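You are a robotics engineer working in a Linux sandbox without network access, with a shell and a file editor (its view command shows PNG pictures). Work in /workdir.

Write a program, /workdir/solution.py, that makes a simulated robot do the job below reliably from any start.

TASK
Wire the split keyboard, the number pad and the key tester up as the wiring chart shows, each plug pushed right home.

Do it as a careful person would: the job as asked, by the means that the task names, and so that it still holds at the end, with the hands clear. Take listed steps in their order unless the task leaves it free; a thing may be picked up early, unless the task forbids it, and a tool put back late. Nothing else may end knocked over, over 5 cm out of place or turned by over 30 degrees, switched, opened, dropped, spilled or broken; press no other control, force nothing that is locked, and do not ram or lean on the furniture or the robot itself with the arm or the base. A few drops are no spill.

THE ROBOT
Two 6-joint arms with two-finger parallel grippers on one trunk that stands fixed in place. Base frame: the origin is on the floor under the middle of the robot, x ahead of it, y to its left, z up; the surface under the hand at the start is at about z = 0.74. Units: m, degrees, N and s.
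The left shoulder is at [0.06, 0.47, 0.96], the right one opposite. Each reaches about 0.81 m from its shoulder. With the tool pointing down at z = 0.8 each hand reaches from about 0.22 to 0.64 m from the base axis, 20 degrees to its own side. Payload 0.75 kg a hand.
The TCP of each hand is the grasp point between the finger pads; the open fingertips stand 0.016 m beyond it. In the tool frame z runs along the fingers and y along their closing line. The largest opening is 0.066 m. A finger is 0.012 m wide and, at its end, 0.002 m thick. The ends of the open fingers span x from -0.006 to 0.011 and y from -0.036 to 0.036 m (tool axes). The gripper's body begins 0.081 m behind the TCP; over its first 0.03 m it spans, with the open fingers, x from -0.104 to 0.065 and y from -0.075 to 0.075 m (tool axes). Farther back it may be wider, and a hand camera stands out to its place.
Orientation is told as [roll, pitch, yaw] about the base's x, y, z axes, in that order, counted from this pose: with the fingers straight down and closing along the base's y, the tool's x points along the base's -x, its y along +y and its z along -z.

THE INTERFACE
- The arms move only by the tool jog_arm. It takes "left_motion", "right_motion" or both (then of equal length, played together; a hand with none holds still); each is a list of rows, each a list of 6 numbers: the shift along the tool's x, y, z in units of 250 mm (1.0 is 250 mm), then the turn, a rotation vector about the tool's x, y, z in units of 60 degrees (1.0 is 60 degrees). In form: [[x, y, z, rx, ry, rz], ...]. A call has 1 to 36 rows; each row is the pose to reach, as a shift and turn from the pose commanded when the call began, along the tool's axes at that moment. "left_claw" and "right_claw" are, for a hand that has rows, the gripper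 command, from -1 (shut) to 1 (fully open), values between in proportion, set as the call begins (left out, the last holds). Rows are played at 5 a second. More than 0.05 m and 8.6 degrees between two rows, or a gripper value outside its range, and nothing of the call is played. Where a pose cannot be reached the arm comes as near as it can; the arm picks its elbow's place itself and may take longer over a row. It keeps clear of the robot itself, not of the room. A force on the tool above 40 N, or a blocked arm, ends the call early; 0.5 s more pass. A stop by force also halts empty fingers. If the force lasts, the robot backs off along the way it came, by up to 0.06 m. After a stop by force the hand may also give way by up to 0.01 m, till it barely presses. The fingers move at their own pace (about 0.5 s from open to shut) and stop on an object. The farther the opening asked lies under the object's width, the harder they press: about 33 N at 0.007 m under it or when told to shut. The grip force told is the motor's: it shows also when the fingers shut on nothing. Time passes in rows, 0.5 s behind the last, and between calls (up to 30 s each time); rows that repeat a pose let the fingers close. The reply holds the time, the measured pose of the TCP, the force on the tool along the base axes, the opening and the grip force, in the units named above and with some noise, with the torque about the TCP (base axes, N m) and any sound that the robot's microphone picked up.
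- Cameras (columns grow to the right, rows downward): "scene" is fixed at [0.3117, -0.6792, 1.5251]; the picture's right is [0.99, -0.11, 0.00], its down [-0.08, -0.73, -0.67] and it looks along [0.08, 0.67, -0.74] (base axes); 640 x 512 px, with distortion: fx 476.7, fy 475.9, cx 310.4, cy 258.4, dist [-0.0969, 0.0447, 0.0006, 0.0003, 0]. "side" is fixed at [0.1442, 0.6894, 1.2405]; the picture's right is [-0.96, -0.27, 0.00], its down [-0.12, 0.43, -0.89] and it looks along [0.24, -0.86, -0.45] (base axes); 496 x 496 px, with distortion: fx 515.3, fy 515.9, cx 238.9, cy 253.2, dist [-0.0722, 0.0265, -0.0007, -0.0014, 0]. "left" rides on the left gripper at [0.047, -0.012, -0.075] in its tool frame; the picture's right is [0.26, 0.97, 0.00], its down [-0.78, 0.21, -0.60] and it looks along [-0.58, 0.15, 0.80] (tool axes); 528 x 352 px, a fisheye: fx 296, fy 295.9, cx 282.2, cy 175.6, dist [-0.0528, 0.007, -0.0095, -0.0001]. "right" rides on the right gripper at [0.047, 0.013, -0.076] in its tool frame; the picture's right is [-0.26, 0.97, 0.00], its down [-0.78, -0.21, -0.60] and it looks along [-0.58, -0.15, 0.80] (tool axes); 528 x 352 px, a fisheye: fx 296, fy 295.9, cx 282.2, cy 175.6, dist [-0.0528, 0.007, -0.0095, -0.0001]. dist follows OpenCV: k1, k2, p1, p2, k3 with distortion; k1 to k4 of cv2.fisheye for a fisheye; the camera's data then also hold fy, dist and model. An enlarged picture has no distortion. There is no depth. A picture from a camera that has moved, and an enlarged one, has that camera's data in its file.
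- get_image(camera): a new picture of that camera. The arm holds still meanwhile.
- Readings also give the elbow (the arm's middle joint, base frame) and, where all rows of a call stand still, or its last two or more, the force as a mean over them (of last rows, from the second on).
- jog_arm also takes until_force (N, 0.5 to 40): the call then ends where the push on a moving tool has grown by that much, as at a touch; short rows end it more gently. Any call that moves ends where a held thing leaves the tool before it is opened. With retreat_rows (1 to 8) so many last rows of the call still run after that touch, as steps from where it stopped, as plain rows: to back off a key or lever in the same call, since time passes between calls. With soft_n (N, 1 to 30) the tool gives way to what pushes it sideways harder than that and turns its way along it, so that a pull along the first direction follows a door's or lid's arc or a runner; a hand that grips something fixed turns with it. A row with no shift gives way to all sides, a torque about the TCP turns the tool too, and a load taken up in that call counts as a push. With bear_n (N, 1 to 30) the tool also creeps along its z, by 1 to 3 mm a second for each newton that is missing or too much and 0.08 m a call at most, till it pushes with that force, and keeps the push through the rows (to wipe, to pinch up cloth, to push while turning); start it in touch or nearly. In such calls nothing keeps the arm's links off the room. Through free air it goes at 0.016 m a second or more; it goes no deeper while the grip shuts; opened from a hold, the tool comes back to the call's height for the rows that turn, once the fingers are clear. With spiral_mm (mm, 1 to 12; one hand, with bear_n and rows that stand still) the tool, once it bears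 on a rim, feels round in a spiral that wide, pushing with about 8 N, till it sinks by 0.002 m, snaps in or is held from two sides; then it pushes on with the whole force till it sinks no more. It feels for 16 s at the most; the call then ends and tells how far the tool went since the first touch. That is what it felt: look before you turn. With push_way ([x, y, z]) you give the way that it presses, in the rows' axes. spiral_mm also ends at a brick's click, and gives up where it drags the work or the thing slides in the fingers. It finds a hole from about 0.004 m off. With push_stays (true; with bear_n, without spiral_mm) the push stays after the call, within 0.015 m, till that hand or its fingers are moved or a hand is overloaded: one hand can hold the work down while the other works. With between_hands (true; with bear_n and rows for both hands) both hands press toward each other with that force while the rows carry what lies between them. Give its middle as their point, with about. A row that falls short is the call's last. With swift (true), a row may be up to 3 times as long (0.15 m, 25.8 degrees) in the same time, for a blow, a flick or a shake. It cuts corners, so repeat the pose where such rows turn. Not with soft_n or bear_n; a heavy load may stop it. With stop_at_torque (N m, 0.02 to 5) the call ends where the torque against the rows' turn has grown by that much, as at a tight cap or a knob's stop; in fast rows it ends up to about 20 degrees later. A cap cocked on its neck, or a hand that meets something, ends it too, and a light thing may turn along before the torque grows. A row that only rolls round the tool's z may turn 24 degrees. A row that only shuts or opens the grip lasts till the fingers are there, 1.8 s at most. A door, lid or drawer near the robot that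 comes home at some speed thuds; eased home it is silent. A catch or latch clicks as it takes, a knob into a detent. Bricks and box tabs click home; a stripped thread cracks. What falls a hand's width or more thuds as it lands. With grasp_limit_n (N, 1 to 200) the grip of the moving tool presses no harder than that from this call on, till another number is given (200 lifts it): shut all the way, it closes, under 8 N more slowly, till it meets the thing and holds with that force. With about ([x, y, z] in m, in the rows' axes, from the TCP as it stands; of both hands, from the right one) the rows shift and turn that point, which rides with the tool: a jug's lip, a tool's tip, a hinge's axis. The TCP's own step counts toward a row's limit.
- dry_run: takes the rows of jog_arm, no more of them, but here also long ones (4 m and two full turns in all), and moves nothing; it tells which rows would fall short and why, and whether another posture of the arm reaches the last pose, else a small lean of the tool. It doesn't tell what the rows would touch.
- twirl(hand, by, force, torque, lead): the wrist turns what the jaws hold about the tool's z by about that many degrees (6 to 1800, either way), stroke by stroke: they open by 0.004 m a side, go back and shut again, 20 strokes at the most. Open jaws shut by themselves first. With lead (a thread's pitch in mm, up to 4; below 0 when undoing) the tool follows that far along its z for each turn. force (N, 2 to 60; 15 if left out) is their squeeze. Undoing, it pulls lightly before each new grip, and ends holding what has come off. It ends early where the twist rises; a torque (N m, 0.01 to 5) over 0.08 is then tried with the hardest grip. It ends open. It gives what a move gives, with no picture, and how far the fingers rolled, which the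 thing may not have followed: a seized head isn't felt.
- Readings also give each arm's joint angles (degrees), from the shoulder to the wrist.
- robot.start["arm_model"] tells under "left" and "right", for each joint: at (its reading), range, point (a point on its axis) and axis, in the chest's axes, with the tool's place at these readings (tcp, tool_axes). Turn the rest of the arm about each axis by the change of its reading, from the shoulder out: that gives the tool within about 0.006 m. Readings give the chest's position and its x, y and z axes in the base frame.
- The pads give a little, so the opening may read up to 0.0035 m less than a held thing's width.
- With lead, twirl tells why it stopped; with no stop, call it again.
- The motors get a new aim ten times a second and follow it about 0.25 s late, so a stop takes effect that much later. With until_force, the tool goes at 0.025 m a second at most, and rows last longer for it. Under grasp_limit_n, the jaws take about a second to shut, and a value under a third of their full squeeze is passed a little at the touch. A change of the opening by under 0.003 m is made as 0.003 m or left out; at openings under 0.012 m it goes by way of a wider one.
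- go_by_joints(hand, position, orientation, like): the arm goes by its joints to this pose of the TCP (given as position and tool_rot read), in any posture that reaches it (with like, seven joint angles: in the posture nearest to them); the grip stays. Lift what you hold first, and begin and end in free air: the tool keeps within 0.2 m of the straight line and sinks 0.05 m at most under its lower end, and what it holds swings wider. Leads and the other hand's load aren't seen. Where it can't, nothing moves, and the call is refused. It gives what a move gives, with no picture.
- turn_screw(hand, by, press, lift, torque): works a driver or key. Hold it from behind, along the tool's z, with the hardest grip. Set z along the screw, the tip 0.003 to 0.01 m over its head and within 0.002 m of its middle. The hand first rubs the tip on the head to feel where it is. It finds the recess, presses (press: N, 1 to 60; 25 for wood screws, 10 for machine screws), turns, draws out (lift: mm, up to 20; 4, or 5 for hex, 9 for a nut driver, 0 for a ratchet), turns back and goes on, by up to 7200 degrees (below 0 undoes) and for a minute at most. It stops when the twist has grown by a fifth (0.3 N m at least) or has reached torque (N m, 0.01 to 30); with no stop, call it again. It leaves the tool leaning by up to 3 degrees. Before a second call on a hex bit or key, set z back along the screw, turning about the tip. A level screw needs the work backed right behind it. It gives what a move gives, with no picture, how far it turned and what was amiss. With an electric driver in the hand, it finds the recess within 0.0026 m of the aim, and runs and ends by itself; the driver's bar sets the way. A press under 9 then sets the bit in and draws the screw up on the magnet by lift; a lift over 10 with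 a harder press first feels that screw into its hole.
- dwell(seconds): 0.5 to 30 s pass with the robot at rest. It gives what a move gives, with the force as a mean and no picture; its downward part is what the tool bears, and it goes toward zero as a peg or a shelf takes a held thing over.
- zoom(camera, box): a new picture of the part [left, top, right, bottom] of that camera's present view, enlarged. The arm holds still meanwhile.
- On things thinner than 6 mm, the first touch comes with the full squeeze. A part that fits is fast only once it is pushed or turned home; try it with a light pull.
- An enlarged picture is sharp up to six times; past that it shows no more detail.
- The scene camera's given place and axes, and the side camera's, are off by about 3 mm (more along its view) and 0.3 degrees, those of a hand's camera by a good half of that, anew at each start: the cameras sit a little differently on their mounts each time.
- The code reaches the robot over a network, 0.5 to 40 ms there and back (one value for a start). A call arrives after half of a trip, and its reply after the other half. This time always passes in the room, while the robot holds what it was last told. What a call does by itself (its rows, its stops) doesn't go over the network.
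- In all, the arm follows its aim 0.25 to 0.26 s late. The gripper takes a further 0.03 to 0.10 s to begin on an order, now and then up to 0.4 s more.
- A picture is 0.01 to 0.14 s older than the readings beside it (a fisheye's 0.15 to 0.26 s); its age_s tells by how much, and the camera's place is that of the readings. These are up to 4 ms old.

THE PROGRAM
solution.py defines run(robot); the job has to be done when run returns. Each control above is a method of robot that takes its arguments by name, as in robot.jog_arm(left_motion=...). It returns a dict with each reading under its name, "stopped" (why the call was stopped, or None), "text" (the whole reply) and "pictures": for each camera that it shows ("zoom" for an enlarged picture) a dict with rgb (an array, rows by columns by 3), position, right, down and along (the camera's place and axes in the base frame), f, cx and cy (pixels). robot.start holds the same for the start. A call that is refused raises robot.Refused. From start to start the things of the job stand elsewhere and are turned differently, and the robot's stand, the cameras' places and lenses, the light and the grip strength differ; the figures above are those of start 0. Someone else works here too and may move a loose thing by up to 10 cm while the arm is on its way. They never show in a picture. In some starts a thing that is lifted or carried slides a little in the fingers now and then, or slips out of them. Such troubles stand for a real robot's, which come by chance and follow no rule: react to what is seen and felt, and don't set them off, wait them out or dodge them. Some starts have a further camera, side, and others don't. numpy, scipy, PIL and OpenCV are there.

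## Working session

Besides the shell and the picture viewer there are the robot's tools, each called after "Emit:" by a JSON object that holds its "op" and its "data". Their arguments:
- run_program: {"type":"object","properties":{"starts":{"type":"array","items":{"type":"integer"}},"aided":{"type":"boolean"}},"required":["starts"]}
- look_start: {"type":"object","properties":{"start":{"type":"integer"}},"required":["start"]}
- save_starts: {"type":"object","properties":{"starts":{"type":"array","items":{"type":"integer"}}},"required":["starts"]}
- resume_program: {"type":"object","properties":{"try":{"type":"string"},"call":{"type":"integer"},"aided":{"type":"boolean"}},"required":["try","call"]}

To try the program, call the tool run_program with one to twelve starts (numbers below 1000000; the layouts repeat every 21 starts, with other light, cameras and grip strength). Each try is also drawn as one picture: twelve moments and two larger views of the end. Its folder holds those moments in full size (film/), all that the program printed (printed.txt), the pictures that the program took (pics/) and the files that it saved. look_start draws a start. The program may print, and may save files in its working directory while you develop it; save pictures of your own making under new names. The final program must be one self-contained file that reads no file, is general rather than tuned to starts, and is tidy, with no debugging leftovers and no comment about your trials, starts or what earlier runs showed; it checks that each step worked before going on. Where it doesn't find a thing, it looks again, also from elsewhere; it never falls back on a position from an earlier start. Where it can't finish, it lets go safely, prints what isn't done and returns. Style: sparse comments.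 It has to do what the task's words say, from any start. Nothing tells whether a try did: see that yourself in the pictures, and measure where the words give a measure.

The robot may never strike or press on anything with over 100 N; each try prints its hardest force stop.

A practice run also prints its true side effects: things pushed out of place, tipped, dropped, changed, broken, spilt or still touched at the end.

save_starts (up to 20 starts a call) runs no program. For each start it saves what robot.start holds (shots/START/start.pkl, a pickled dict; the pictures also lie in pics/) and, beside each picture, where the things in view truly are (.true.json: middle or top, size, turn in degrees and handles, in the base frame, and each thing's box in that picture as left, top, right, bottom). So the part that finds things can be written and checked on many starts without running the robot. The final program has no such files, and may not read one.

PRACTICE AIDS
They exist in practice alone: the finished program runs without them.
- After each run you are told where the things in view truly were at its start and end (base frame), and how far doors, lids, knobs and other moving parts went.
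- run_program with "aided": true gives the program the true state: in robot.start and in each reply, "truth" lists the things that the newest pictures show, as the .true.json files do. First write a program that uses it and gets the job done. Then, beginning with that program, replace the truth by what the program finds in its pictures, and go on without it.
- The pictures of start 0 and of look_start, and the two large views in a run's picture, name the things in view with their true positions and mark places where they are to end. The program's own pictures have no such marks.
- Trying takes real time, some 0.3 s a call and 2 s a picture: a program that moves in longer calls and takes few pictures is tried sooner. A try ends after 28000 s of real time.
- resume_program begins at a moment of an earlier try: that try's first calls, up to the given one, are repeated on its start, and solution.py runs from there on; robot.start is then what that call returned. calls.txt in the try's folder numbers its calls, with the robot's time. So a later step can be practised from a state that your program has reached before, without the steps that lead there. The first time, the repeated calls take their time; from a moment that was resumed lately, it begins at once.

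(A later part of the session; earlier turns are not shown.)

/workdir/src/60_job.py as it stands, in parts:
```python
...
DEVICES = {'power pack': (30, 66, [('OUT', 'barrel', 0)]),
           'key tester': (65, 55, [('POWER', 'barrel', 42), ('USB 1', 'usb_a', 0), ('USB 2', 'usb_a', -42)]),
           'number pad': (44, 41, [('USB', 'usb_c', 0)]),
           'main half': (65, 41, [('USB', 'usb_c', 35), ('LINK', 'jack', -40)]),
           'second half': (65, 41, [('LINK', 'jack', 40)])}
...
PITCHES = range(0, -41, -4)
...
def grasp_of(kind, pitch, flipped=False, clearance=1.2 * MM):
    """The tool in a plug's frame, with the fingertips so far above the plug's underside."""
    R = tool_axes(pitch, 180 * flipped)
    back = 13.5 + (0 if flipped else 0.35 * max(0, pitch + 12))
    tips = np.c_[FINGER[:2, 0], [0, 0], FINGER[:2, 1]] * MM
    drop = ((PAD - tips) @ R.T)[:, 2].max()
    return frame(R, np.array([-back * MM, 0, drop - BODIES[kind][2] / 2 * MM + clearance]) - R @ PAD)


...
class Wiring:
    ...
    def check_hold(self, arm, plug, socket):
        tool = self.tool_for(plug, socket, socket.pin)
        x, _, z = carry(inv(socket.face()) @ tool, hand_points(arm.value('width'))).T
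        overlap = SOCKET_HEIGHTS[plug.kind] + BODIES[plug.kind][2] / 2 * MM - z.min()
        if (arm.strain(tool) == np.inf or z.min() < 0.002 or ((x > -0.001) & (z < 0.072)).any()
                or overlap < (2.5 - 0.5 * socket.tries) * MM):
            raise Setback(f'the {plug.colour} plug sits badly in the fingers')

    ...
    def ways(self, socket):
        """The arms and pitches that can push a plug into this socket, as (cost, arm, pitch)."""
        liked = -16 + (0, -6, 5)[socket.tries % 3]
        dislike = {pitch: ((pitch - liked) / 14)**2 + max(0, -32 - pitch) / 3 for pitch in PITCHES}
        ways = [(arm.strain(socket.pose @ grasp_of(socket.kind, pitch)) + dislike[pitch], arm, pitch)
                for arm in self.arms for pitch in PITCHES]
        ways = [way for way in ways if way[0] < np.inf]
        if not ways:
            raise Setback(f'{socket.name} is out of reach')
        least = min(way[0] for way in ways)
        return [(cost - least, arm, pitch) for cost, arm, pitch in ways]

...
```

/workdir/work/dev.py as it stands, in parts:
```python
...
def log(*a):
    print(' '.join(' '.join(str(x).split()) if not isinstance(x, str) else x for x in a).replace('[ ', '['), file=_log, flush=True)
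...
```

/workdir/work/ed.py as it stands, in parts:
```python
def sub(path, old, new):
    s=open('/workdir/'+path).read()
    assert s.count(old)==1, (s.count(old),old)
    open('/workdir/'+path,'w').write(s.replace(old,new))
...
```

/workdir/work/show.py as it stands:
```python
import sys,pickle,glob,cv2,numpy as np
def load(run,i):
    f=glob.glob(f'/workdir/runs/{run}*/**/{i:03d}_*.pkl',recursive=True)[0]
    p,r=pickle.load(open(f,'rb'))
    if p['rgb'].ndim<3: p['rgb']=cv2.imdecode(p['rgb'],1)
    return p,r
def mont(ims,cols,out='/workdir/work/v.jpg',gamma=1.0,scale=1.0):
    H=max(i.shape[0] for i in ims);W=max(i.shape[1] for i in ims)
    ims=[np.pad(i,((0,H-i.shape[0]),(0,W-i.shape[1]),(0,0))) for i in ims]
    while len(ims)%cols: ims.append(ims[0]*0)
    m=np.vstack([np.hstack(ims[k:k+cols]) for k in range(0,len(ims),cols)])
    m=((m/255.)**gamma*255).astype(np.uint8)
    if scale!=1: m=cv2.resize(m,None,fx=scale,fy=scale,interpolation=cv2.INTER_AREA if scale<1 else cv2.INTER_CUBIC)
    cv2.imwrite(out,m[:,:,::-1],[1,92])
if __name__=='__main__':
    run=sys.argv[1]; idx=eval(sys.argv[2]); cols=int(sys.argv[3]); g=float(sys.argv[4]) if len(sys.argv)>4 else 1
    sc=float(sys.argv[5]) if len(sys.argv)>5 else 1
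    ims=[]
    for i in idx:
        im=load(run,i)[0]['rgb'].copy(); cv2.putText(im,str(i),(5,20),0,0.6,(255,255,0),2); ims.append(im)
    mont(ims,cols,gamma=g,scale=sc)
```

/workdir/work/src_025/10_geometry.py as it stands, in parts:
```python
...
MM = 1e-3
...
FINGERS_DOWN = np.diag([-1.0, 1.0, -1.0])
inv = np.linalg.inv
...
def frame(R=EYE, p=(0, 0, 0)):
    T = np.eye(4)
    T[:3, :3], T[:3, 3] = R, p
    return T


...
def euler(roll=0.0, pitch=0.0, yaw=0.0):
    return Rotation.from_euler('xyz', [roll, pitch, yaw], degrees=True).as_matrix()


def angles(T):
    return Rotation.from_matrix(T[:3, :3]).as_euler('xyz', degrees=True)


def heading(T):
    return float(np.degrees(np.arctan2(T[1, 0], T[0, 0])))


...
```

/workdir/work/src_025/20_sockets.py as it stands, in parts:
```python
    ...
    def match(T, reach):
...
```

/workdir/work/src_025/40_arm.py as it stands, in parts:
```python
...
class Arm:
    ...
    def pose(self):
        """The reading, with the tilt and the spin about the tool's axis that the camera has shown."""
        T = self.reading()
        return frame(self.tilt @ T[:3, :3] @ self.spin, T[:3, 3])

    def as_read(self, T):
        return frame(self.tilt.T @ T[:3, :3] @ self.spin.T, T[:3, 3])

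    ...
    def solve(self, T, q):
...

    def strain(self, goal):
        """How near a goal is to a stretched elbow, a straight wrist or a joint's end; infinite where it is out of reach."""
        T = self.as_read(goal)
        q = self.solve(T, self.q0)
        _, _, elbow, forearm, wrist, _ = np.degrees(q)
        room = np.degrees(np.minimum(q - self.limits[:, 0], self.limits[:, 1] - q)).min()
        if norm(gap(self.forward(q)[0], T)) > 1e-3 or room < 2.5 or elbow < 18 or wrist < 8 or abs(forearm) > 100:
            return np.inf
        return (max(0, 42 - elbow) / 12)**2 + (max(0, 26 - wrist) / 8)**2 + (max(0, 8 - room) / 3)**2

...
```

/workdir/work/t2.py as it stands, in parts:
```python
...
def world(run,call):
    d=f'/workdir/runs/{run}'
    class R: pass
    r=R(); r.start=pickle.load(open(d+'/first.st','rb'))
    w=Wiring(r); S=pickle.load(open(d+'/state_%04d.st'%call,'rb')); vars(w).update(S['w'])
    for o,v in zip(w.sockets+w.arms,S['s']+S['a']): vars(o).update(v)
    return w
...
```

```bash
cd /workdir && cat > work/t4.py <<'EOF'
import glob, re, numpy as np
rows=[]
for f in sorted(glob.glob('runs/02[0-9]_start*/log.txt')):
    job=None; hand=None; pressed=None
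    for l in open(f):
        if l.startswith('JOB'):
            job=l.strip(); pressed=None
        m=re.match(r'  hand \[(.*?)\] \[(.*?)\] (\S+)',l)
        if m and pressed is None: hand=[float(x) for x in (m[1]+' '+m[2]).split()]
        m=re.match(r'  pressed (\d+) \[(.*?)\] (\d)',l)
        if m: pressed=(int(m[1]),[float(x) for x in m[2].split()],int(m[3]))
        m=re.match(r'  check (.*?) (\S+) (\S+) (\S+) \[(.*?)\] \[(.*?)\] (\S+)',l)
        if m and pressed and pressed!='x' and job and ('power pack' in job or 'key tester' in job) and m[1] in job:
            h=38 if 'power' in job else 27
            p=np.radians(hand[4]); 
            # finger front edge at height h above the plug's axis
            zs=np.linspace(16.5,-62,200); xs=np.interp(-zs,[-16.5,20,62],[-3,-9,-16])
            fw=(hand[0]-xs)*np.cos(p)-(hand[2]-zs)*np.sin(p); up=(hand[2]-zs)*np.cos(p)+(hand[0]-xs)*np.sin(p)
            c=-np.interp(h,up,fw)
            rows.append((m[1],c,hand[4],hand[0],hand[2],pressed[0],pressed[1][0],pressed[2],-float(m[6].split()[0]),f[5:18],'again' in job))
            pressed='x'
for name in ('power pack OUT','key tester POWER'):
    print(name)
    for r in sorted([r for r in rows if r[0]==name],key=lambda r:r[1])[:42]:
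        print('  clear %.1f pitch %.1f x %.1f z %.1f P%d depth %.1f snap %d short %.1f %s %s'%r[1:])
EOF
python3 work/t4.py
```

```text
power pack OUT
  clear 4.0 pitch 6.0 x -9.8 z 13.4 P21 depth 9.6 snap 1 short 1.5 026_start113/ False
  clear 4.8 pitch 5.2 x -11.0 z 14.0 P30 depth 4.4 snap 0 short 5.7 021_start30/l False
  clear 4.9 pitch 6.7 x -10.1 z 14.5 P27 depth 8.2 snap 1 short 2.3 026_start120/ False
  clear 5.6 pitch 10.1 x -8.3 z 15.5 P21 depth 9.2 snap 1 short 1.3 025_start102/ False
  clear 5.6 pitch 10.8 x -7.8 z 15.8 P30 depth 4.2 snap 0 short 6.1 024_start27/l False
  clear 5.8 pitch 7.1 x -10.8 z 14.2 P30 depth 8.1 snap 0 short 2.1 026_start116/ False
  clear 6.0 pitch 12.3 x -7.2 z 15.6 P30 depth 4.2 snap 0 short 5.8 023_start27/l False
  clear 6.2 pitch 5.6 x -12.2 z 14.2 P18 depth 9.3 snap 1 short 0.1 026_start114/ False
  clear 6.4 pitch 5.1 x -12.5 z 15.2 P18 depth 8.4 snap 1 short 0.2 021_start29/l False
  clear 6.4 pitch 7.9 x -10.9 z 13.7 P21 depth 9.4 snap 1 short 0.9 024_start34/l False
  clear 6.5 pitch 6.6 x -11.8 z 14.3 P30 depth 9.7 snap 1 short 0.7 023_start30/l False
  clear 6.6 pitch 5.3 x -12.8 z 14.1 P21 depth 9.6 snap 1 short 0.2 024_start36/l False
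  clear 6.6 pitch 7.8 x -11.0 z 15.1 P30 depth 7.6 snap 0 short 2.9 024_start35/l False
  clear 6.7 pitch 11.0 x -8.8 z 15.6 P30 depth 5.7 snap 0 short 3.6 026_start111/ False
  clear 7.0 pitch 9.5 x -9.8 z 17.4 P18 depth 8.6 snap 1 short 1.3 021_start30/l True
  clear 7.0 pitch 7.4 x -11.9 z 13.7 P18 depth 9.2 snap 1 short 0.3 026_start118/ False
  clear 7.2 pitch 9.2 x -10.9 z 13.3 P21 depth 10.2 snap 1 short 0.1 024_start32/l False
  clear 7.8 pitch 7.6 x -11.9 z 17.6 P18 depth 8.9 snap 1 short 0.4 026_start119/ False
  clear 7.9 pitch 15.7 x -6.6 z 17.1 P18 depth 10.2 snap 1 short 0.3 025_start108/ False
  clear 8.0 pitch 10.4 x -10.5 z 15.6 P30 depth 7.9 snap 1 short 2.4 021_start27/l False
  clear 8.2 pitch 14.1 x -8.0 z 16.9 P18 depth 9.9 snap 1 short 0.3 021_start23/l False
  clear 8.6 pitch 13.6 x -8.8 z 16.8 P24 depth 10.1 snap 1 short 0.3 024_start31/l False
  clear 8.8 pitch 14.2 x -8.8 z 15.5 P18 depth 9.6 snap 1 short 0.3 026_start117/ False
  clear 9.0 pitch 13.7 x -9.3 z 16.0 P21 depth 9.8 snap 1 short 0.7 026_start115/ False
  clear 9.3 pitch 14.1 x -8.9 z 18.4 P21 depth 10.0 snap 1 short 0.1 021_start22/l False
  clear 9.4 pitch 12.2 x -10.5 z 17.1 P30 depth 10.2 snap 0 short 0.0 021_start30/l True
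  clear 9.4 pitch 14.8 x -8.0 z 21.6 P21 depth 10.0 snap 1 short 0.3 021_start26/l False
  clear 9.4 pitch 15.5 x -8.5 z 15.7 P18 depth 9.9 snap 1 short 0.1 026_start112/ False
  clear 9.5 pitch 16.4 x -7.5 z 18.4 P21 depth 10.7 snap 1 short -0.2 021_start24/l False
  clear 9.7 pitch 15.6 x -8.0 z 19.8 P21 depth 10.6 snap 1 short 0.3 024_start33/l False
  clear 9.7 pitch 14.1 x -9.7 z 16.2 P21 depth 9.3 snap 1 short 0.3 026_start109/ False
  clear 10.0 pitch 12.1 x -11.4 z 15.5 P30 depth 9.1 snap 0 short 0.1 026_start113/ True
  clear 10.0 pitch 14.5 x -9.6 z 16.9 P18 depth 9.7 snap 1 short 0.2 025_start101/ False
  clear 10.1 pitch 14.6 x -9.7 z 16.4 P18 depth 9.0 snap 1 short 0.3 025_start104/ False
  clear 10.1 pitch 12.3 x -11.1 z 17.6 P18 depth 9.2 snap 1 short 0.2 025_start105/ False
  clear 10.3 pitch 15.3 x -9.2 z 17.6 P21 depth 8.9 snap 1 short 0.3 024_start27/l True
  clear 10.3 pitch 14.3 x -10.1 z 16.4 P18 depth 10.0 snap 1 short 0.2 025_start106/ False
  clear 10.3 pitch 14.1 x -10.2 z 16.7 P21 depth 10.1 snap 1 short 0.0 021_start21/l False
  clear 10.6 pitch 14.9 x -9.5 z 19.4 P21 depth 9.9 snap 1 short 0.1 025_start107/ False
  clear 10.6 pitch 16.2 x -8.8 z 18.3 P21 depth 9.7 snap 1 short 0.3 025_start103/ False
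  clear 10.8 pitch 15.8 x -9.3 z 17.8 P21 depth 9.6 snap 1 short 0.1 021_start25/l False
  clear 10.8 pitch 14.6 x -10.4 z 16.2 P30 depth 9.0 snap 0 short 0.1 026_start120/ True
key tester POWER
  clear 5.6 pitch 10.8 x -8.3 z 14.5 P21 depth 9.6 snap 1 short 0.0 026_start113/ False
  clear 6.2 pitch 6.8 x -11.0 z 13.3 P21 depth 9.8 snap 1 short 0.1 024_start36/l False
  clear 6.2 pitch 12.2 x -8.0 z 16.0 P24 depth 9.9 snap 1 short 0.2 021_start30/l False
  clear 6.3 pitch 11.7 x -8.0 z 17.8 P24 depth 8.4 snap 1 short 1.6 021_start22/l False
  clear 6.8 pitch 10.4 x -9.3 z 16.9 P21 depth 9.9 snap 1 short 0.3 021_start29/l False
  clear 6.9 pitch 15.3 x -6.3 z 21.5 P21 depth 10.1 snap 1 short 0.3 021_start26/l False
  clear 6.9 pitch 8.4 x -10.8 z 14.4 P21 depth 9.8 snap 1 short 0.0 024_start32/l False
  clear 6.9 pitch 11.0 x -9.4 z 15.5 P30 depth 8.4 snap 0 short 2.2 024_start27/l False
  clear 7.1 pitch 10.4 x -9.9 z 14.9 P18 depth 9.1 snap 1 short 1.5 026_start111/ False
  clear 7.1 pitch 9.8 x -10.1 z 15.7 P18 depth 9.7 snap 1 short 0.1 025_start102/ False
  clear 7.1 pitch 5.9 x -12.2 z 14.2 P21 depth 9.6 snap 1 short 0.3 026_start120/ False
  clear 7.2 pitch 11.3 x -9.5 z 15.5 P18 depth 11.2 snap 1 short 0.2 023_start30/l False
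  clear 7.4 pitch 11.0 x -9.8 z 15.6 P18 depth 11.1 snap 1 short 0.2 026_start114/ False
  clear 8.0 pitch 16.5 x -7.6 z 16.8 P21 depth 9.5 snap 1 short 0.3 025_start104/ False
  clear 8.3 pitch 10.2 x -11.2 z 15.2 P18 depth 10.2 snap 1 short 0.8 023_start27/l False
  clear 8.4 pitch 15.2 x -8.4 z 18.0 P18 depth 11.0 snap 1 short 0.4 023_start24/l False
  clear 8.4 pitch 11.6 x -10.3 z 17.5 P30 depth 8.9 snap 0 short 0.1 021_start22/l True
  clear 8.5 pitch 15.9 x -8.3 z 17.1 P21 depth 8.9 snap 1 short 0.4 024_start35/l False
  clear 8.6 pitch 15.0 x -8.7 z 18.0 P21 depth 10.9 snap 1 short 0.3 021_start24/l False
  clear 8.7 pitch 10.9 x -11.1 z 16.0 P21 depth 11.6 snap 1 short 0.6 021_start27/l False
  clear 8.8 pitch 15.5 x -8.7 z 17.7 P15 depth 12.0 snap 1 short 0.1 025_start108/ False
  clear 8.8 pitch 11.6 x -10.8 z 16.5 P21 depth 9.4 snap 1 short 0.3 026_start116/ False
  clear 8.9 pitch 15.8 x -8.4 z 19.4 P18 depth 9.8 snap 1 short 0.2 024_start33/l False
  clear 9.0 pitch 13.5 x -10.2 z 15.8 P30 depth 8.6 snap 0 short 0.1 022_start22/l True
  clear 9.0 pitch 16.0 x -9.1 z 15.1 P18 depth 9.6 snap 1 short 0.2 024_start37/l False
  clear 9.0 pitch 15.1 x -8.8 z 19.7 P18 depth 9.3 snap 1 short 0.2 026_start119/ False
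  clear 9.0 pitch 16.7 x -8.3 z 18.2 P21 depth 9.5 snap 1 short 0.2 023_start22/l False
  clear 9.1 pitch 15.6 x -9.2 z 16.1 P18 depth 9.7 snap 1 short 0.1 026_start112/ False
  clear 9.3 pitch 15.1 x -9.6 z 16.7 P18 depth 9.6 snap 1 short 0.1 025_start101/ False
  clear 9.4 pitch 15.0 x -9.9 z 16.0 P18 depth 10.1 snap 1 short 0.1 021_start21/l False
  clear 9.6 pitch 14.9 x -9.8 z 17.9 P18 depth 9.5 snap 1 short 0.2 025_start105/ False
  clear 9.7 pitch 14.6 x -10.5 z 14.9 P21 depth 10.1 snap 1 short 0.1 021_start23/l False
  clear 9.7 pitch 14.7 x -10.3 z 16.0 P21 depth 9.7 snap 1 short 0.1 026_start110/ False
  clear 9.9 pitch 14.7 x -10.6 z 15.6 P21 depth 9.2 snap 1 short 0.1 026_start117/ False
  clear 10.2 pitch 16.1 x -9.1 z 22.3 P21 depth 10.1 snap 1 short 0.1 025_start106/ False
  clear 10.4 pitch 13.6 x -11.1 z 18.8 P18 depth 9.7 snap 1 short 0.1 025_start107/ False
  clear 10.4 pitch 16.4 x -9.8 z 18.4 P18 depth 9.7 snap 1 short 0.2 025_start103/ False
  clear 10.5 pitch 17.8 x -9.2 z 18.1 P24 depth 10.7 snap 1 short 0.1 021_start25/l False
  clear 11.1 pitch 17.6 x -10.1 z 17.0 P21 depth 8.6 snap 1 short 0.3 026_start115/ False
  clear 11.4 pitch 16.3 x -11.0 z 17.2 P18 depth 9.2 snap 1 short 0.3 026_start109/ False
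  clear 11.8 pitch 14.9 x -12.2 z 16.8 P21 depth 9.9 snap 1 short 0.1 021_start28/l False
  clear 11.9 pitch 12.3 x -13.8 z 15.5 P21 depth 9.3 snap 1 short 0.3 024_start34/l False
```

```bash
cd /workdir && grep -h -B7 "sits badly" runs/02[456]_*/log.txt | grep -v "^pic\|strands\|across" | cut -c1-160 | head -90
```

```text
  plug yellow usb_c [474.4 74.7 742.6] [0. 0.8 -7.6] 1.80 0.87
  high left [1.6 1.9 3. ] [7.5 14.7 0. ]
  down [0.4 -0.8 -0.1] [-2.1 0.7 0. ]
  grip 11.8 32.9
  hand [-8.2 -0.2 20.3] [-0.5 15.3 -0.2] 0.99
SETBACK the yellow plug sits badly in the fingers
--
  high right [5.9 1.9 4.5] [4.9 3.7 0. ]
  down [1.5 1.1 1.2] [-2.8 -1.3 3.5]
  lower [1.6 1.1 1.1] [-2.1 -1.2 8.7]
  grip 9.0 30.3
  hand [-11. -1.1 14.2] [-0.2 2.1 0.8] 0.88
SETBACK the green plug sits badly in the fingers
--
  grip 12.0 26.4
  hand [-2.9 -1.6 21.4] [0.9 31.7 -0.6] 0.94
  hand [-2.9 -1.5 21.1] [0.7 31.6 -0.2] 0.92
  sock [1.6 -0.5 -1. ] 0.86 0.94 [90.6 69.5] TIP [-23.7 0.1 -0.4] [-0.3 -0.2 0.6]
SETBACK the yellow plug sits badly in the fingers
--
  high right [6.3 -0.4 2.1] [9.2 -1.8 0. ]
  down [3.3 3.3 4.3] [-0.7 -2.5 6.3]
  grip 8.8 26.3
  hand [0.9 -1.8 23. ] [-1.2 18.6 0. ] 0.85
SETBACK the green plug sits badly in the fingers
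--
  high left [1. 1.4 1.9] [4.3 4.3 0. ]
  down [0.9 -0.9 0.7] [-1.3 3.1 0.8]
  grip 11.9 33.2
  hand [-6.9 2.4 21.4] [0. 29. -0.3] 0.94
SETBACK the yellow plug sits badly in the fingers
--
  grip 11.5 32.7
  hand [-5.9 2.6 22.3] [0.4 35.4 0.8] 0.92
  hand [-6. 2.5 22.2] [0.2 35.2 0.3] 0.93
  sock [2.2 0.7 -0.4] 0.84 1.00 [88.3 60.1] TIP [-24.4 0.8 -0.8] [0. 0.3 -0.5]
SETBACK the yellow plug sits badly in the fingers
--
  high left [0.4 0.9 2.6] [8.4 6.6 0. ]
  down [0.1 0.7 0.2] [-0.6 1.6 -0.1]
  grip 11.9 32.7
  hand [-7.5 2.6 22.3] [-0. 33.3 0.3] 0.51
SETBACK the yellow plug sits badly in the fingers
--
  high left [3. -0.5 2.3] [10.4 6.3 0. ]
  down [0.4 -0.4 -0.6] [1.6 -2. -1.7]
  grip 11.9 33.1
  hand [-5.8 2.7 20.4] [0.4 34.7 1. ] 0.56
SETBACK the yellow plug sits badly in the fingers
--
  high right [5.5 -0.3 5.6] [3.8 3.3 0. ]
  down [2.4 0.9 0.4] [-1.6 -1.4 0.8]
  grip 9.0 33.0
  hand [-11.1 -0.9 12.8] [-0.1 2.1 -0.4] 0.88
SETBACK the green plug sits badly in the fingers
--
  high right [-0.1 -3.6 3.2] [-0.1 -2.5 0. ]
  down [4.2 -3. 2.1] [-2.2 -5.6 4.7]
  grip 8.8 32.7
  hand [-2.7 0.2 16.9] [-0.9 20. 0.6] 0.78
SETBACK the green plug sits badly in the fingers
```

```bash
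cd /workdir && cat work/t2.py | head -40; cat work/lib.py; grep -n "JOB number pad\|ROUND" runs/026_start110/log.txt | head -40; ls runs/026_start110/*.st
```

```text
from lib import *
import pickle
def world(run,call):
    d=f'/workdir/runs/{run}'
    class R: pass
    r=R(); r.start=pickle.load(open(d+'/first.st','rb'))
    w=Wiring(r); S=pickle.load(open(d+'/state_%04d.st'%call,'rb')); vars(w).update(S['w'])
    for o,v in zip(w.sockets+w.arms,S['s']+S['a']): vars(o).update(v)
    return w
if __name__=='__main__':
    w=world('025_start108',355); s=w.sockets[4]; s.pose[:3,3]=[0.549,-0.021,0.754]; s.tries=0
    print([(round(c,1),a.side,p) for c,a,p in w.ways(s)])
    for a in w.arms:
        for p in (-16,-20,-24,-28,-32,-40):
            print(a.side,p,np.degrees(a.solve(a.as_read(s.pose@grasp_of('usb_c',p)),a.q0)).round(),end=' | ')
        print()
    a=w.arms[1]; print(np.degrees(a.limits).round().T)
    for yaw in (-50,-25,0,25,50):
        print('yaw',yaw,np.degrees(a.solve(a.as_read(frame(euler(yaw=yaw),[0.45,-0.02,0.744])@grasp_of('usb_c',-28)),a.q0)).round())
        for x in (0.42,0.47):
            print(x,' '.join('%s%d:%.0f'%(ar.side[0],p,min(c,9)) for y in np.arange(0.1,-0.15,-0.03) for c,ar,p in [w.best_way(frame(euler(yaw=yaw),[x,y,0.744]),s,w.ways(s))]))
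import glob,sys
sys.path.insert(0,'/workdir/work')
from show import load,mont
for _f in sorted(glob.glob('/workdir/src/[1-9]*.py')): exec(compile(open(_f).read(),_f,'exec'))
np.set_printoptions(precision=4,suppress=True,linewidth=200)
def dots(im,uv,c=(0,255,0),r=1):
    for u in uv.reshape(-1,2):
        if np.abs(u).max()<5000: cv2.circle(im,(int(round(u[0]*16)),int(round(u[1]*16))),int(r*16*0.7),c,-1,cv2.LINE_AA,4)
def drawplug(im,v,T,kind):
    dots(im,silhouette(v,T,body_points(kind))[1]); dots(im,silhouette(v,T,pin_points(kind))[1],(255,0,255)); dots(im,silhouette(v,T,sleeve_points(kind))[1],(0,255,255))
def log(*a): pass
def view_of(run,i):
    pic,r=load(run,i); v=View(pic); v.pose=r['pose']; v.tool=r['tool']; v.balance=r['balance']; v.r=r; v.pic=pic
    hide_fingers(v,r[r['side']+'_width'],r['offset'],1.2*MM); return v
def outline(im,v):
    cs,_=cv2.findContours(v.hidden,cv2.RETR_LIST,cv2.CHAIN_APPROX_NONE); cv2.drawContours(im,cs,-1,(255,128,0),1)
1:ROUND 0 call 0
196:ROUND 1 call 179
216:JOB number pad USB [460.5 29.5 740.6] [3. 0.4 -9.7] 2.62 left -32 0.0 0
233:ROUND 2 call 207
299:ROUND 3 call 257
360:ROUND 4 call 307
412:ROUND 5 call 353
470:ROUND 6 call 399
520:ROUND 7 call 442
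525:JOB number pad USB [432.4 -3.7 739.7] [3.6 0.2 -38.2] 2.63 left -36 1.8 0
545:ROUND 8 call 464
601:ROUND 9 call 509
605:JOB number pad USB [482.2 42.9 739.3] [3.2 1.6 -3. ] 2.29 left -36 0.0 0
622:ROUND 10 call 531
627:JOB number pad USB [446.3 -0.4 739.1] [3.5 1.2 -32. ] 2.22 left -36 0.5 0
646:ROUND 11 call 555
650:JOB number pad USB [497.7 46.4 741.1] [2.6 1.3 0.5] 2.69 left -36 0.0 0
713:ROUND 12 call 608
730:ROUND 13 call 633
753:ROUND 14 call 658
runs/026_start110/first.st
runs/026_start110/state_0000.st
runs/026_start110/state_0179.st
runs/026_start110/state_0207.st
runs/026_start110/state_0257.st
runs/026_start110/state_0307.st
runs/026_start110/state_0353.st
runs/026_start110/state_0399.st
runs/026_start110/state_0442.st
runs/026_start110/state_0464.st
runs/026_start110/state_0509.st
runs/026_start110/state_0531.st
runs/026_start110/state_0555.st
runs/026_start110/state_0608.st
runs/026_start110/state_0633.st
runs/026_start110/state_0658.st
```

```bash
cd /workdir/work && cat > t5.py <<'EOF'
from t2 import *
w=world('026_start110',509); s=w.sockets[4]
print(s.name,s.pose[:3,3],heading(s.pose))
for a in w.arms:
    print(a.side, angles(a.tilt), heading(a.spin))
    for p in (-20,-24,-28,-32,-36,-40,-44,-48):
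        T=s.pose@grasp_of('usb_c',p)
        print(a.side,p,np.degrees(a.solve(a.as_read(T),a.q0)).round(),'%.1f'%a.strain(T), (inv(grasp_of('usb_c',p))[:3,3]*1e3).round(1))
a=w.arms[0]
print(np.degrees(a.limits).round().T)
for x,z,p in ((-6.9,21.4,29),(-5.9,22.3,35.4),(-7.5,22.3,33.3),(-5.8,20.4,34.7)):
    H=frame(FINGERS_DOWN@euler(0,p,0),[x*MM,2.5*MM,z*MM]); T=s.pose@inv(H)
    print(p,angles(T[:3,:3]@FINGERS_DOWN),np.degrees(a.solve(a.as_read(T),a.q0)).round(),a.strain(T))
EOF
python3 t5.py; sed -n 650,712p ../runs/026_start110/log.txt | cut -c1-150
```

```text
number pad USB [0.5502 0.0094 0.7524] 1.0052913565509365
left [-1.1746  0.877  -0.0025] 1.8297233006558675
left -20 [ 49.  72.  26. -17.  70.  56.] inf [-8.7  0.  19.6]
left -24 [ 50.  83.   6. -20.  77.  55.] inf [-8.   0.  20.6]
left -28 [ 51.  73.  27. -26.  65.  61.] inf [-7.2  0.  21.5]
left -32 [ 52.  69.  35. -31.  59.  67.] inf [-6.4  0.  22.3]
left -36 [ 53.  67.  41. -37.  55.  73.] 3.0 [-5.5  0.  23. ]
left -40 [ 54.  66.  45. -44.  52.  79.] 1.8 [-4.6  0.  23.6]
left -44 [ 55.  65.  49. -50.  50.  85.] 1.2 [-3.6  0.  24.1]
left -48 [ 56.  65.  52. -57.  49.  92.] 1.1 [-2.7  0.  24.5]
right [0.7431 1.5509 0.0094] 1.6408717672240254
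right -20 [ 50.  74.  23. -17.  70.  51.] inf [-8.7  0.  19.6]
right -24 [ 51.  74.  24. -21.  67.  53.] inf [-8.   0.  20.6]
right -28 [ 52.  79.  14. -24.  70.  54.] inf [-7.2  0.  21.5]
right -32 [ 53.  74.  25. -30.  62.  60.] inf [-6.4  0.  22.3]
right -36 [ 54.  71.  34. -36.  57.  66.] inf [-5.5  0.  23. ]
right -40 [ 55.  69.  39. -42.  53.  72.] inf [-4.6  0.  23.6]
right -44 [ 56.  68.  43. -49.  51.  79.] inf [-3.6  0.  24.1]
right -48 [ 56.  68.  46. -56.  49.  86.] inf [-2.7  0.  24.5]
[[-175. -104.    2. -175. -105. -175.]
 [ 175.   70.  178.  175.  126.  175.]]
29 [  0.1327 -29.0511   0.9409] [ 51.  73.  27. -27.  64.  62.] inf
35.4 [  0.1425 -35.4511   0.9228] [ 53.  68.  39. -36.  56.  71.] inf
33.3 [  0.1389 -33.3511   0.929 ] [ 53.  69.  36. -33.  58.  69.] inf
34.7 [  0.1412 -34.7511   0.9249] [ 53.  69.  37. -35.  57.  70.] inf
JOB number pad USB [497.7 46.4 741.1] [2.6 1.3 0.5] 2.69 left -36 0.0 0
pic 148 call 560 t 686
    cand usb_c [547.9 8.8 752.9] [-0.1 -0. 0.8] 0.90 1.00 0.97 1.00
  sockets usb_c [547.9   8.9 752.9] 0.8 [-1.1 1. -0. ] 1.8
pic 149 call 563 t 689
  plug yellow usb_c [496.4 48.8 741.7] [0.4 1.1 2. ] 1.77 0.88
pic 150 call 565 t 691
  plug yellow usb_c [497.3 47.8 742.4] [1.3 1.1 1.4] 1.80 0.79
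  high left [-0.4 1.1 1.3] [10.2 7. 0. ]
  strands 410 0.0 0 [1.3 1.1 1.4]
  down [-0.4 0.4 0.4] [-1.2 2.5 1.7]
  grip 11.5 33.2
  across 0
pic 151 call 572 t 700
  hand [-6. 2.6 23.3] [1.1 36.7 0.5] 1.00
pic 152 call 574 t 702
  hand [-6. 2.5 23.4] [0.9 36.6 0.1] 0.93
  sock [2.4 0.6 -1. ] 0.81 1.00 [87.8 64.7] TIP [-24.2 -0.5 -0.5] [-0.1 0.3 -0.7]
pic 153 call 576 t 703
  hand [-6. 2.5 23.3] [0.8 36.6 0. ] 0.89
  sock [0.6 -0.2 0.2] 0.84 1.00 [89.7 48.3] TIP [-12.7 1.9 -1.7] [-0. 0.2 -0.1]
pic 154 call 579 t 706
  hand [-6. 2.4 23.3] [0.8 36.6 -0. ] 0.92
  sock [0.5 0. -0.3] 0.81 0.98 [88.2 41.6] TIP [-7.6 -1. -0.9] [-0.3 0. -0.3]
  glide -6.5 [-7.6 -1. -0.9]
  glide -4.5 [-4. 0.2 -0.6]
pic 155 call 582 t 709
  hand [-6.3 2.4 22.8] [0.7 34.8 -0.2] 0.90
  enter 0 [0. 0.] [-2.1 -2.3 0.8] [-4.7 4.3 1.6]
pic 156 call 584 t 710
  hand [-6.5 2.4 22.7] [0.5 34. -0.3] 0.93
  enter 3 [1. -0.4] [-1.5 -2. 1.3] [-6. 2.9 1.8]
pic 157 call 586 t 712
  hand [-6.5 2.3 22.7] [0.4 34. -0.4] 0.90
  enter 3 [2. -1.] [-1.4 -1.9 1.3] [-7.9 2.7 2.8]
pic 158 call 588 t 713
  hand [-6.5 2.4 22.7] [0.4 34. -0.4] 0.92
  enter 3 [3. -1.7] [-0.9 -1.1 1.3] [-7.8 2.3 3.6]
pic 159 call 590 t 714
  hand [-6.7 2.4 22.2] [0.3 32.7 -0.2] 0.91
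  enter 4 [3.5 -2.3] [-0.5 -1.3 1.2] [-7.5 -0.8 6.5]
pic 160 call 592 t 716
  hand [-6.8 2.3 22. ] [0.1 32.4 -0.3] 0.94
  nearer -0.9120328153829904
  enter 3 [4.1 -3. ] [0. -1.5 0.8] [-10.8 1.7 5.9]
pic 161 call 594 t 717
  hand [-6.8 2.3 22. ] [0. 32.2 -0.5] 0.89
  enter 4 [4.9 -3.4] [0.1 -1.4 0.8] [-9.3 0.7 6.4]
pic 162 call 596 t 719
  hand [-6.8 2.3 22. ] [-0.1 32.2 -0.5] 0.91
  enter 5 [5.6 -3.8] [0.5 -0.6 1. ] [-9.6 -1.1 6.3]
pic 163 call 598 t 720
  hand [-6.8 2.2 22. ] [-0.1 32.1 -0.6] 0.91
  enter 8 [5.9 -4. ] [0.9 -0.9 1. ] [-13.1 -2.2 5.5]
pic 164 call 600 t 722
  hand [-6.8 2.3 22. ] [-0.1 32.1 -0.6] 0.90
  enter 11 [6. -4.] [1.4 -0.7 1. ] [-14.5 -3.3 6.2]
   [601 jog_arm t=723.0] heard: snap
    push 15 [5.2 -0.5 1.3] [-0.4 -0.3 -0.3] [-11. -3.2 -0.2]
    push 18 [5.3 -0.8 1.2] [-0.2 -0.1 -0.2] [-20.4 3.3 1.3]
  pressed 18 [5.3 -0.8 1.2] 1
pic 165 call 608 t 731
  check number pad USB 0.89 1.00 0.86 [0.8 0.3 -0.6] [0. 0.2 0. ] 0.00
```

```bash
cd /workdir/work && cat > t6.py <<'EOF'
from lib import *
import glob,pickle
best=[]
for f in glob.glob('/workdir/runs/02[3456]_start*/[0-9][0-9][0-9]_*.pkl'):
    p,d=pickle.load(open(f,'rb'))
    best.append((d[d['side']+'_joint angles'][1],f[14:],d[d['side']+'_joint angles']))
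for b in sorted(best)[::-1][:25]: print(b)
EOF
python3 t6.py; grep -c "out of reach" ../runs/02[3456]_*/log.txt | grep -v ":0"; grep -h "out of reach" ../runs/02[3456]_*/log.txt | cut -c1-260
```

```text
(69.9, '026_start120/019_right.pkl', [56.7, 69.9, 0.0, 30.2, -36.0, 63.2, 70.8])
(69.4, '026_start110/164_left.pkl', [52.7, 69.4, 0.0, 35.2, -32.1, 59.6, 68.8])
(69.3, '026_start110/163_left.pkl', [52.8, 69.3, 0.0, 35.2, -32.2, 59.7, 68.9])
(69.2, '026_start110/162_left.pkl', [52.8, 69.2, 0.0, 35.5, -32.2, 59.6, 69.2])
(68.8, '026_start110/161_left.pkl', [52.9, 68.8, 0.0, 36.4, -32.5, 58.8, 69.2])
(68.8, '026_start110/160_left.pkl', [53.0, 68.8, 0.0, 36.5, -32.9, 58.8, 69.5])
(68.7, '023_start27/149_left.pkl', [53.0, 68.7, 0.0, 31.9, -19.9, 56.2, 48.5])
(68.4, '024_start36/019_right.pkl', [54.7, 68.4, 0.0, 26.4, -25.7, 68.0, 63.1])
(68.0, '026_start110/159_left.pkl', [53.2, 68.0, 0.0, 39.0, -34.9, 56.9, 71.9])
(68.0, '026_start110/158_left.pkl', [53.3, 68.0, 0.0, 38.7, -34.9, 57.3, 71.9])
(67.8, '023_start27/150_left.pkl', [53.0, 67.8, 0.0, 33.8, -19.6, 55.6, 47.9])
(67.6, '026_start110/157_left.pkl', [53.3, 67.6, 0.0, 39.6, -35.0, 56.5, 71.9])
(67.4, '025_start102/162_right.pkl', [52.1, 67.4, 0.0, 25.6, -13.9, 77.9, 53.4])
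(67.0, '026_start119/132_right.pkl', [52.5, 67.0, 0.0, 40.1, -33.1, 57.4, 64.8])
(66.9, '026_start119/131_right.pkl', [52.6, 66.9, 0.0, 40.4, -33.2, 57.4, 64.8])
(66.9, '026_start110/156_left.pkl', [53.4, 66.9, 0.0, 41.3, -36.1, 55.2, 73.4])
(66.9, '023_start24/107_right.pkl', [62.0, 66.9, 0.0, 38.4, -39.6, 66.3, 82.9])
(66.6, '026_start119/130_right.pkl', [52.7, 66.6, 0.0, 41.1, -33.7, 57.0, 65.2])
(66.5, '025_start105/035_left.pkl', [58.0, 66.5, 0.0, 40.1, -31.2, 61.2, 70.5])
(66.4, '025_start105/040_left.pkl', [57.8, 66.4, 0.0, 40.0, -30.6, 61.5, 67.8])
(66.4, '025_start105/039_left.pkl', [57.8, 66.4, 0.0, 40.0, -30.7, 61.4, 68.1])
(66.4, '025_start105/038_left.pkl', [57.8, 66.4, 0.0, 40.0, -30.8, 61.4, 68.1])
(66.4, '025_start105/037_left.pkl', [57.8, 66.4, 0.0, 40.0, -30.8, 61.4, 68.1])
(66.4, '025_start105/036_left.pkl', [57.8, 66.4, 0.0, 40.0, -30.8, 61.4, 68.1])
(66.2, '026_start119/129_right.pkl', [52.9, 66.2, 0.0, 42.2, -34.3, 55.7, 66.4])
```

```bash
cd /workdir/work && cat > e1.py <<'EOF'
from ed import *
A='src/40_arm.py'
sub(A, "def strain(self, goal):", "def strain(self, goal, least_room=2.5):")
sub(A, "room < 2.5 or", "room < least_room or")
sub(J, "back = 13.5 + (0 if flipped else 0.35 * max(0, pitch + 12))", "back = 13.5 + (0 if flipped else 0.6 * np.clip(pitch + 16, 0, 10))")
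sub(J, '''        if (arm.strain(tool) == np.inf or z.min() < 0.002 or ((x > -0.001) & (z < 0.072)).any()
                or overlap < (2.5 - 0.5 * socket.tries) * MM):''', '''        meets = (x > -0.001) & (z < (DEVICES[socket.device][1] + 10) * MM)
        if arm.strain(tool, 0.5) == np.inf or z.min() < 0.002 or meets.any() or overlap < (2.5 - 0.5 * socket.tries) * MM:''')
sub(J, '''                for arm in self.arms for pitch in PITCHES]
        ways = [way for way in ways if way[0] < np.inf]
''', '''                for arm in self.arms for pitch in PITCHES
                if arm.strain(socket.pose @ grasp_of(socket.kind, pitch + 2.5), 0.5) < np.inf]
        ways = [way for way in ways if way[0] < np.inf]
''')
EOF
python3 e1.py && sh build.sh && echo built; cat t_plan.py | head -40; ls ../shots | tr '\n' ' '; ls ../shots/3 ../shots/3/pics
```

```text
built
from lib import *
import lib,pickle,re,time,os
class A: 
    def __init__(s,sign): s.sign=sign
def harness(run):
    d=f'/workdir/runs/{run}'
    st=sorted(glob.glob(d+'/state_*.st'))
    w=Wiring.__new__(Wiring)
    w.sockets=[Socket(device, *entry) for device, (_, _, entries) in DEVICES.items() for entry in entries]
    for f in st[1:]:
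        S=pickle.load(open(f,'rb'))
        if S['s'][0]['pose'] is not None: break
    for s,v in zip(w.sockets,S['s']): s.pose=v['pose']
    w.loose,w.misses,w.rounds,w.arms=[],[],0,[A(1),A(-1)]
    pics=[]
    for l in open(d+'/log.txt'):
        if l.startswith('JOB'): break
        if l.startswith('  sockets'): pics=[]
        if l.startswith('pic'): pics.append(int(l.split()[1]))
    it=iter(pics); w.travel=lambda *a: None; w.look=lambda *a: view_of(run,next(it))
    try: w.sweep()
    except StopIteration: pass
    return w
if __name__=='__main__':
  seen=set()
  for d in sorted(glob.glob('/workdir/runs/01[89]_*')+glob.glob('/workdir/runs/02[01]_*'),key=lambda d:(int(d.split('start')[1])%21,d)):
    run=d.split('/')[-1]; lay=int(run.split('start')[1])%21
    if not glob.glob(d+'/state_*.st'): continue
    cache=f'/workdir/work/cache_{run}.pk'
    if os.path.exists(cache):
        w=Wiring.__new__(Wiring); w.sockets=[Socket(device, *entry) for device, (_, _, entries) in DEVICES.items() for entry in entries]
        poses,loose,w.crossings=pickle.load(open(cache,'rb')); w.loose=[Plug(*p) for p in loose]
        for s,p in zip(w.sockets,poses): s.pose=p
    else:
        w=harness(run); pickle.dump(([s.pose for s in w.sockets],[(p.colour,p.kind,p.pose,p.quality) for p in w.loose],w.crossings),open(cache,'wb'))
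    if not w.loose: continue
    short=lambda s:s.colour[0]+{'barrel':s.name[-3],'usb_a':'A','usb_c':'C','jack':s.name[0]}[s.kind]
    print(run,'L%d'%lay,{a[0]+b[0]:int(c) for (a,b),c in w.crossings.items() if c>1},' '.join('%s%d,%d>%d'%(short(s),p.middle()[0]*1e3,p.middle()[1]*1e3,s.pose[1,3]*1e3) for s,p in w.jobs()[:6]))
    out=[];t=time.time()
    costs=[]
0 1 10 11 12 13 14 15 16 17 18 19 2 20 21 22 23 24 25 26 27 28 29 3 30 31 32 33 34 35 36 37 38 39 4 5 6 7 8 9 ../shots/3:
pics
start.pkl

../shots/3/pics:
000_left.json
000_left.png
000_left.true.json
000_right.json
000_right.png
000_right.true.json
000_scene.json
000_scene.png
000_scene.true.json
000_side.json
000_side.png
000_side.true.json
```

View /workdir/start0/pics/000_scene.png

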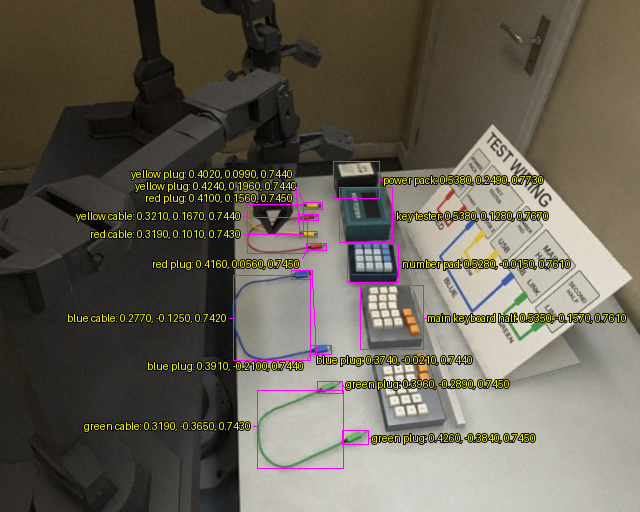

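```bash
cd /workdir/work && cat > t7.py <<'EOF'
from lib import *
import pickle,json
print([ (t['name'],t.get('middle'),t.get('size')) for t in json.load(open('/workdir/shots/3/pics/000_scene.true.json'))] if isinstance(json.load(open('/workdir/shots/3/pics/000_scene.true.json')),list) else json.load(open('/workdir/shots/3/pics/000_scene.true.json')))
ims=[]
for n in (1,4,9,15,20,33):
    s=pickle.load(open(f'/workdir/shots/{n}/start.pkl','rb'))
    row=[cv2.resize(np.asarray(s['pictures'][c]['rgb']),(440 if c!='scene' else 366,293)) for c in ('scene','left','right')]
    ims.append(np.hstack(row))
cv2.imwrite('v.jpg',np.vstack(ims[:4])[...,::-1])
EOF
python3 t7.py | cut -c1-1500
```

```text
{'time_s': 0.0, 'things': [{'name': 'red cable', 'centre': [0.372, 0.125, 0.743], 'corners': [[0.326, 0.098, 0.742], [0.442, 0.068, 0.745], [0.45, 0.167, 0.745], [0.331, 0.16, 0.742]], 'top_z': 0.745, 'box': [195, 281, 273, 309]}, {'name': 'red plug', 'centre': [0.471, 0.165, 0.745], 'size': [0.011, 0.011, 0.045], 'yaw': -95.0, 'tilt': 90, 'foot_top_z': [0.74, 0.751], 'box': [258, 277, 280, 284]}, {'name': 'red plug', 'centre': [0.462, 0.066, 0.745], 'size': [0.011, 0.011, 0.045], 'yaw': -95.0, 'tilt': 90, 'foot_top_z': [0.74, 0.751], 'box': [273, 295, 297, 303]}, {'name': 'yellow cable', 'centre': [0.34, 0.049, 0.744], 'corners': [[0.289, 0.064, 0.745], [0.307, 0.005, 0.742], [0.423, 0.017, 0.744], [0.402, 0.116, 0.744]], 'top_z': 0.746, 'box': [189, 295, 274, 330]}, {'name': 'yellow plug', 'centre': [0.421, 0.122, 0.744], 'size': [0.016, 0.009, 0.044], 'yaw': -74.0, 'tilt': 90, 'foot_top_z': [0.74, 0.749], 'box': [243, 288, 264, 297]}, {'name': 'yellow plug', 'centre': [0.441, 0.022, 0.744], 'size': [0.013, 0.008, 0.042], 'yaw': -76.0, 'tilt': 90, 'foot_top_z': [0.74, 0.748], 'box':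 [273, 305, 294, 315]}, {'name': 'blue cable', 'centre': [0.354, -0.124, 0.742], 'corners': [[0.321, -0.044, 0.742], [0.336, -0.206, 0.742], [0.452, -0.207, 0.744], [0.427, -0.019, 0.744]], 'top_z': 0.744, 'box': [225, 320, 352, 388]}, {'name': 'blue plug', 'centre': [0.447, -0.017, 0.744], 'size': [0.016, 0.009, 0.044], 'yaw': -82.0, 'tilt': 90, 'foot_top_z': [0.74, 0.749], 'box': [284, 312, 308
```

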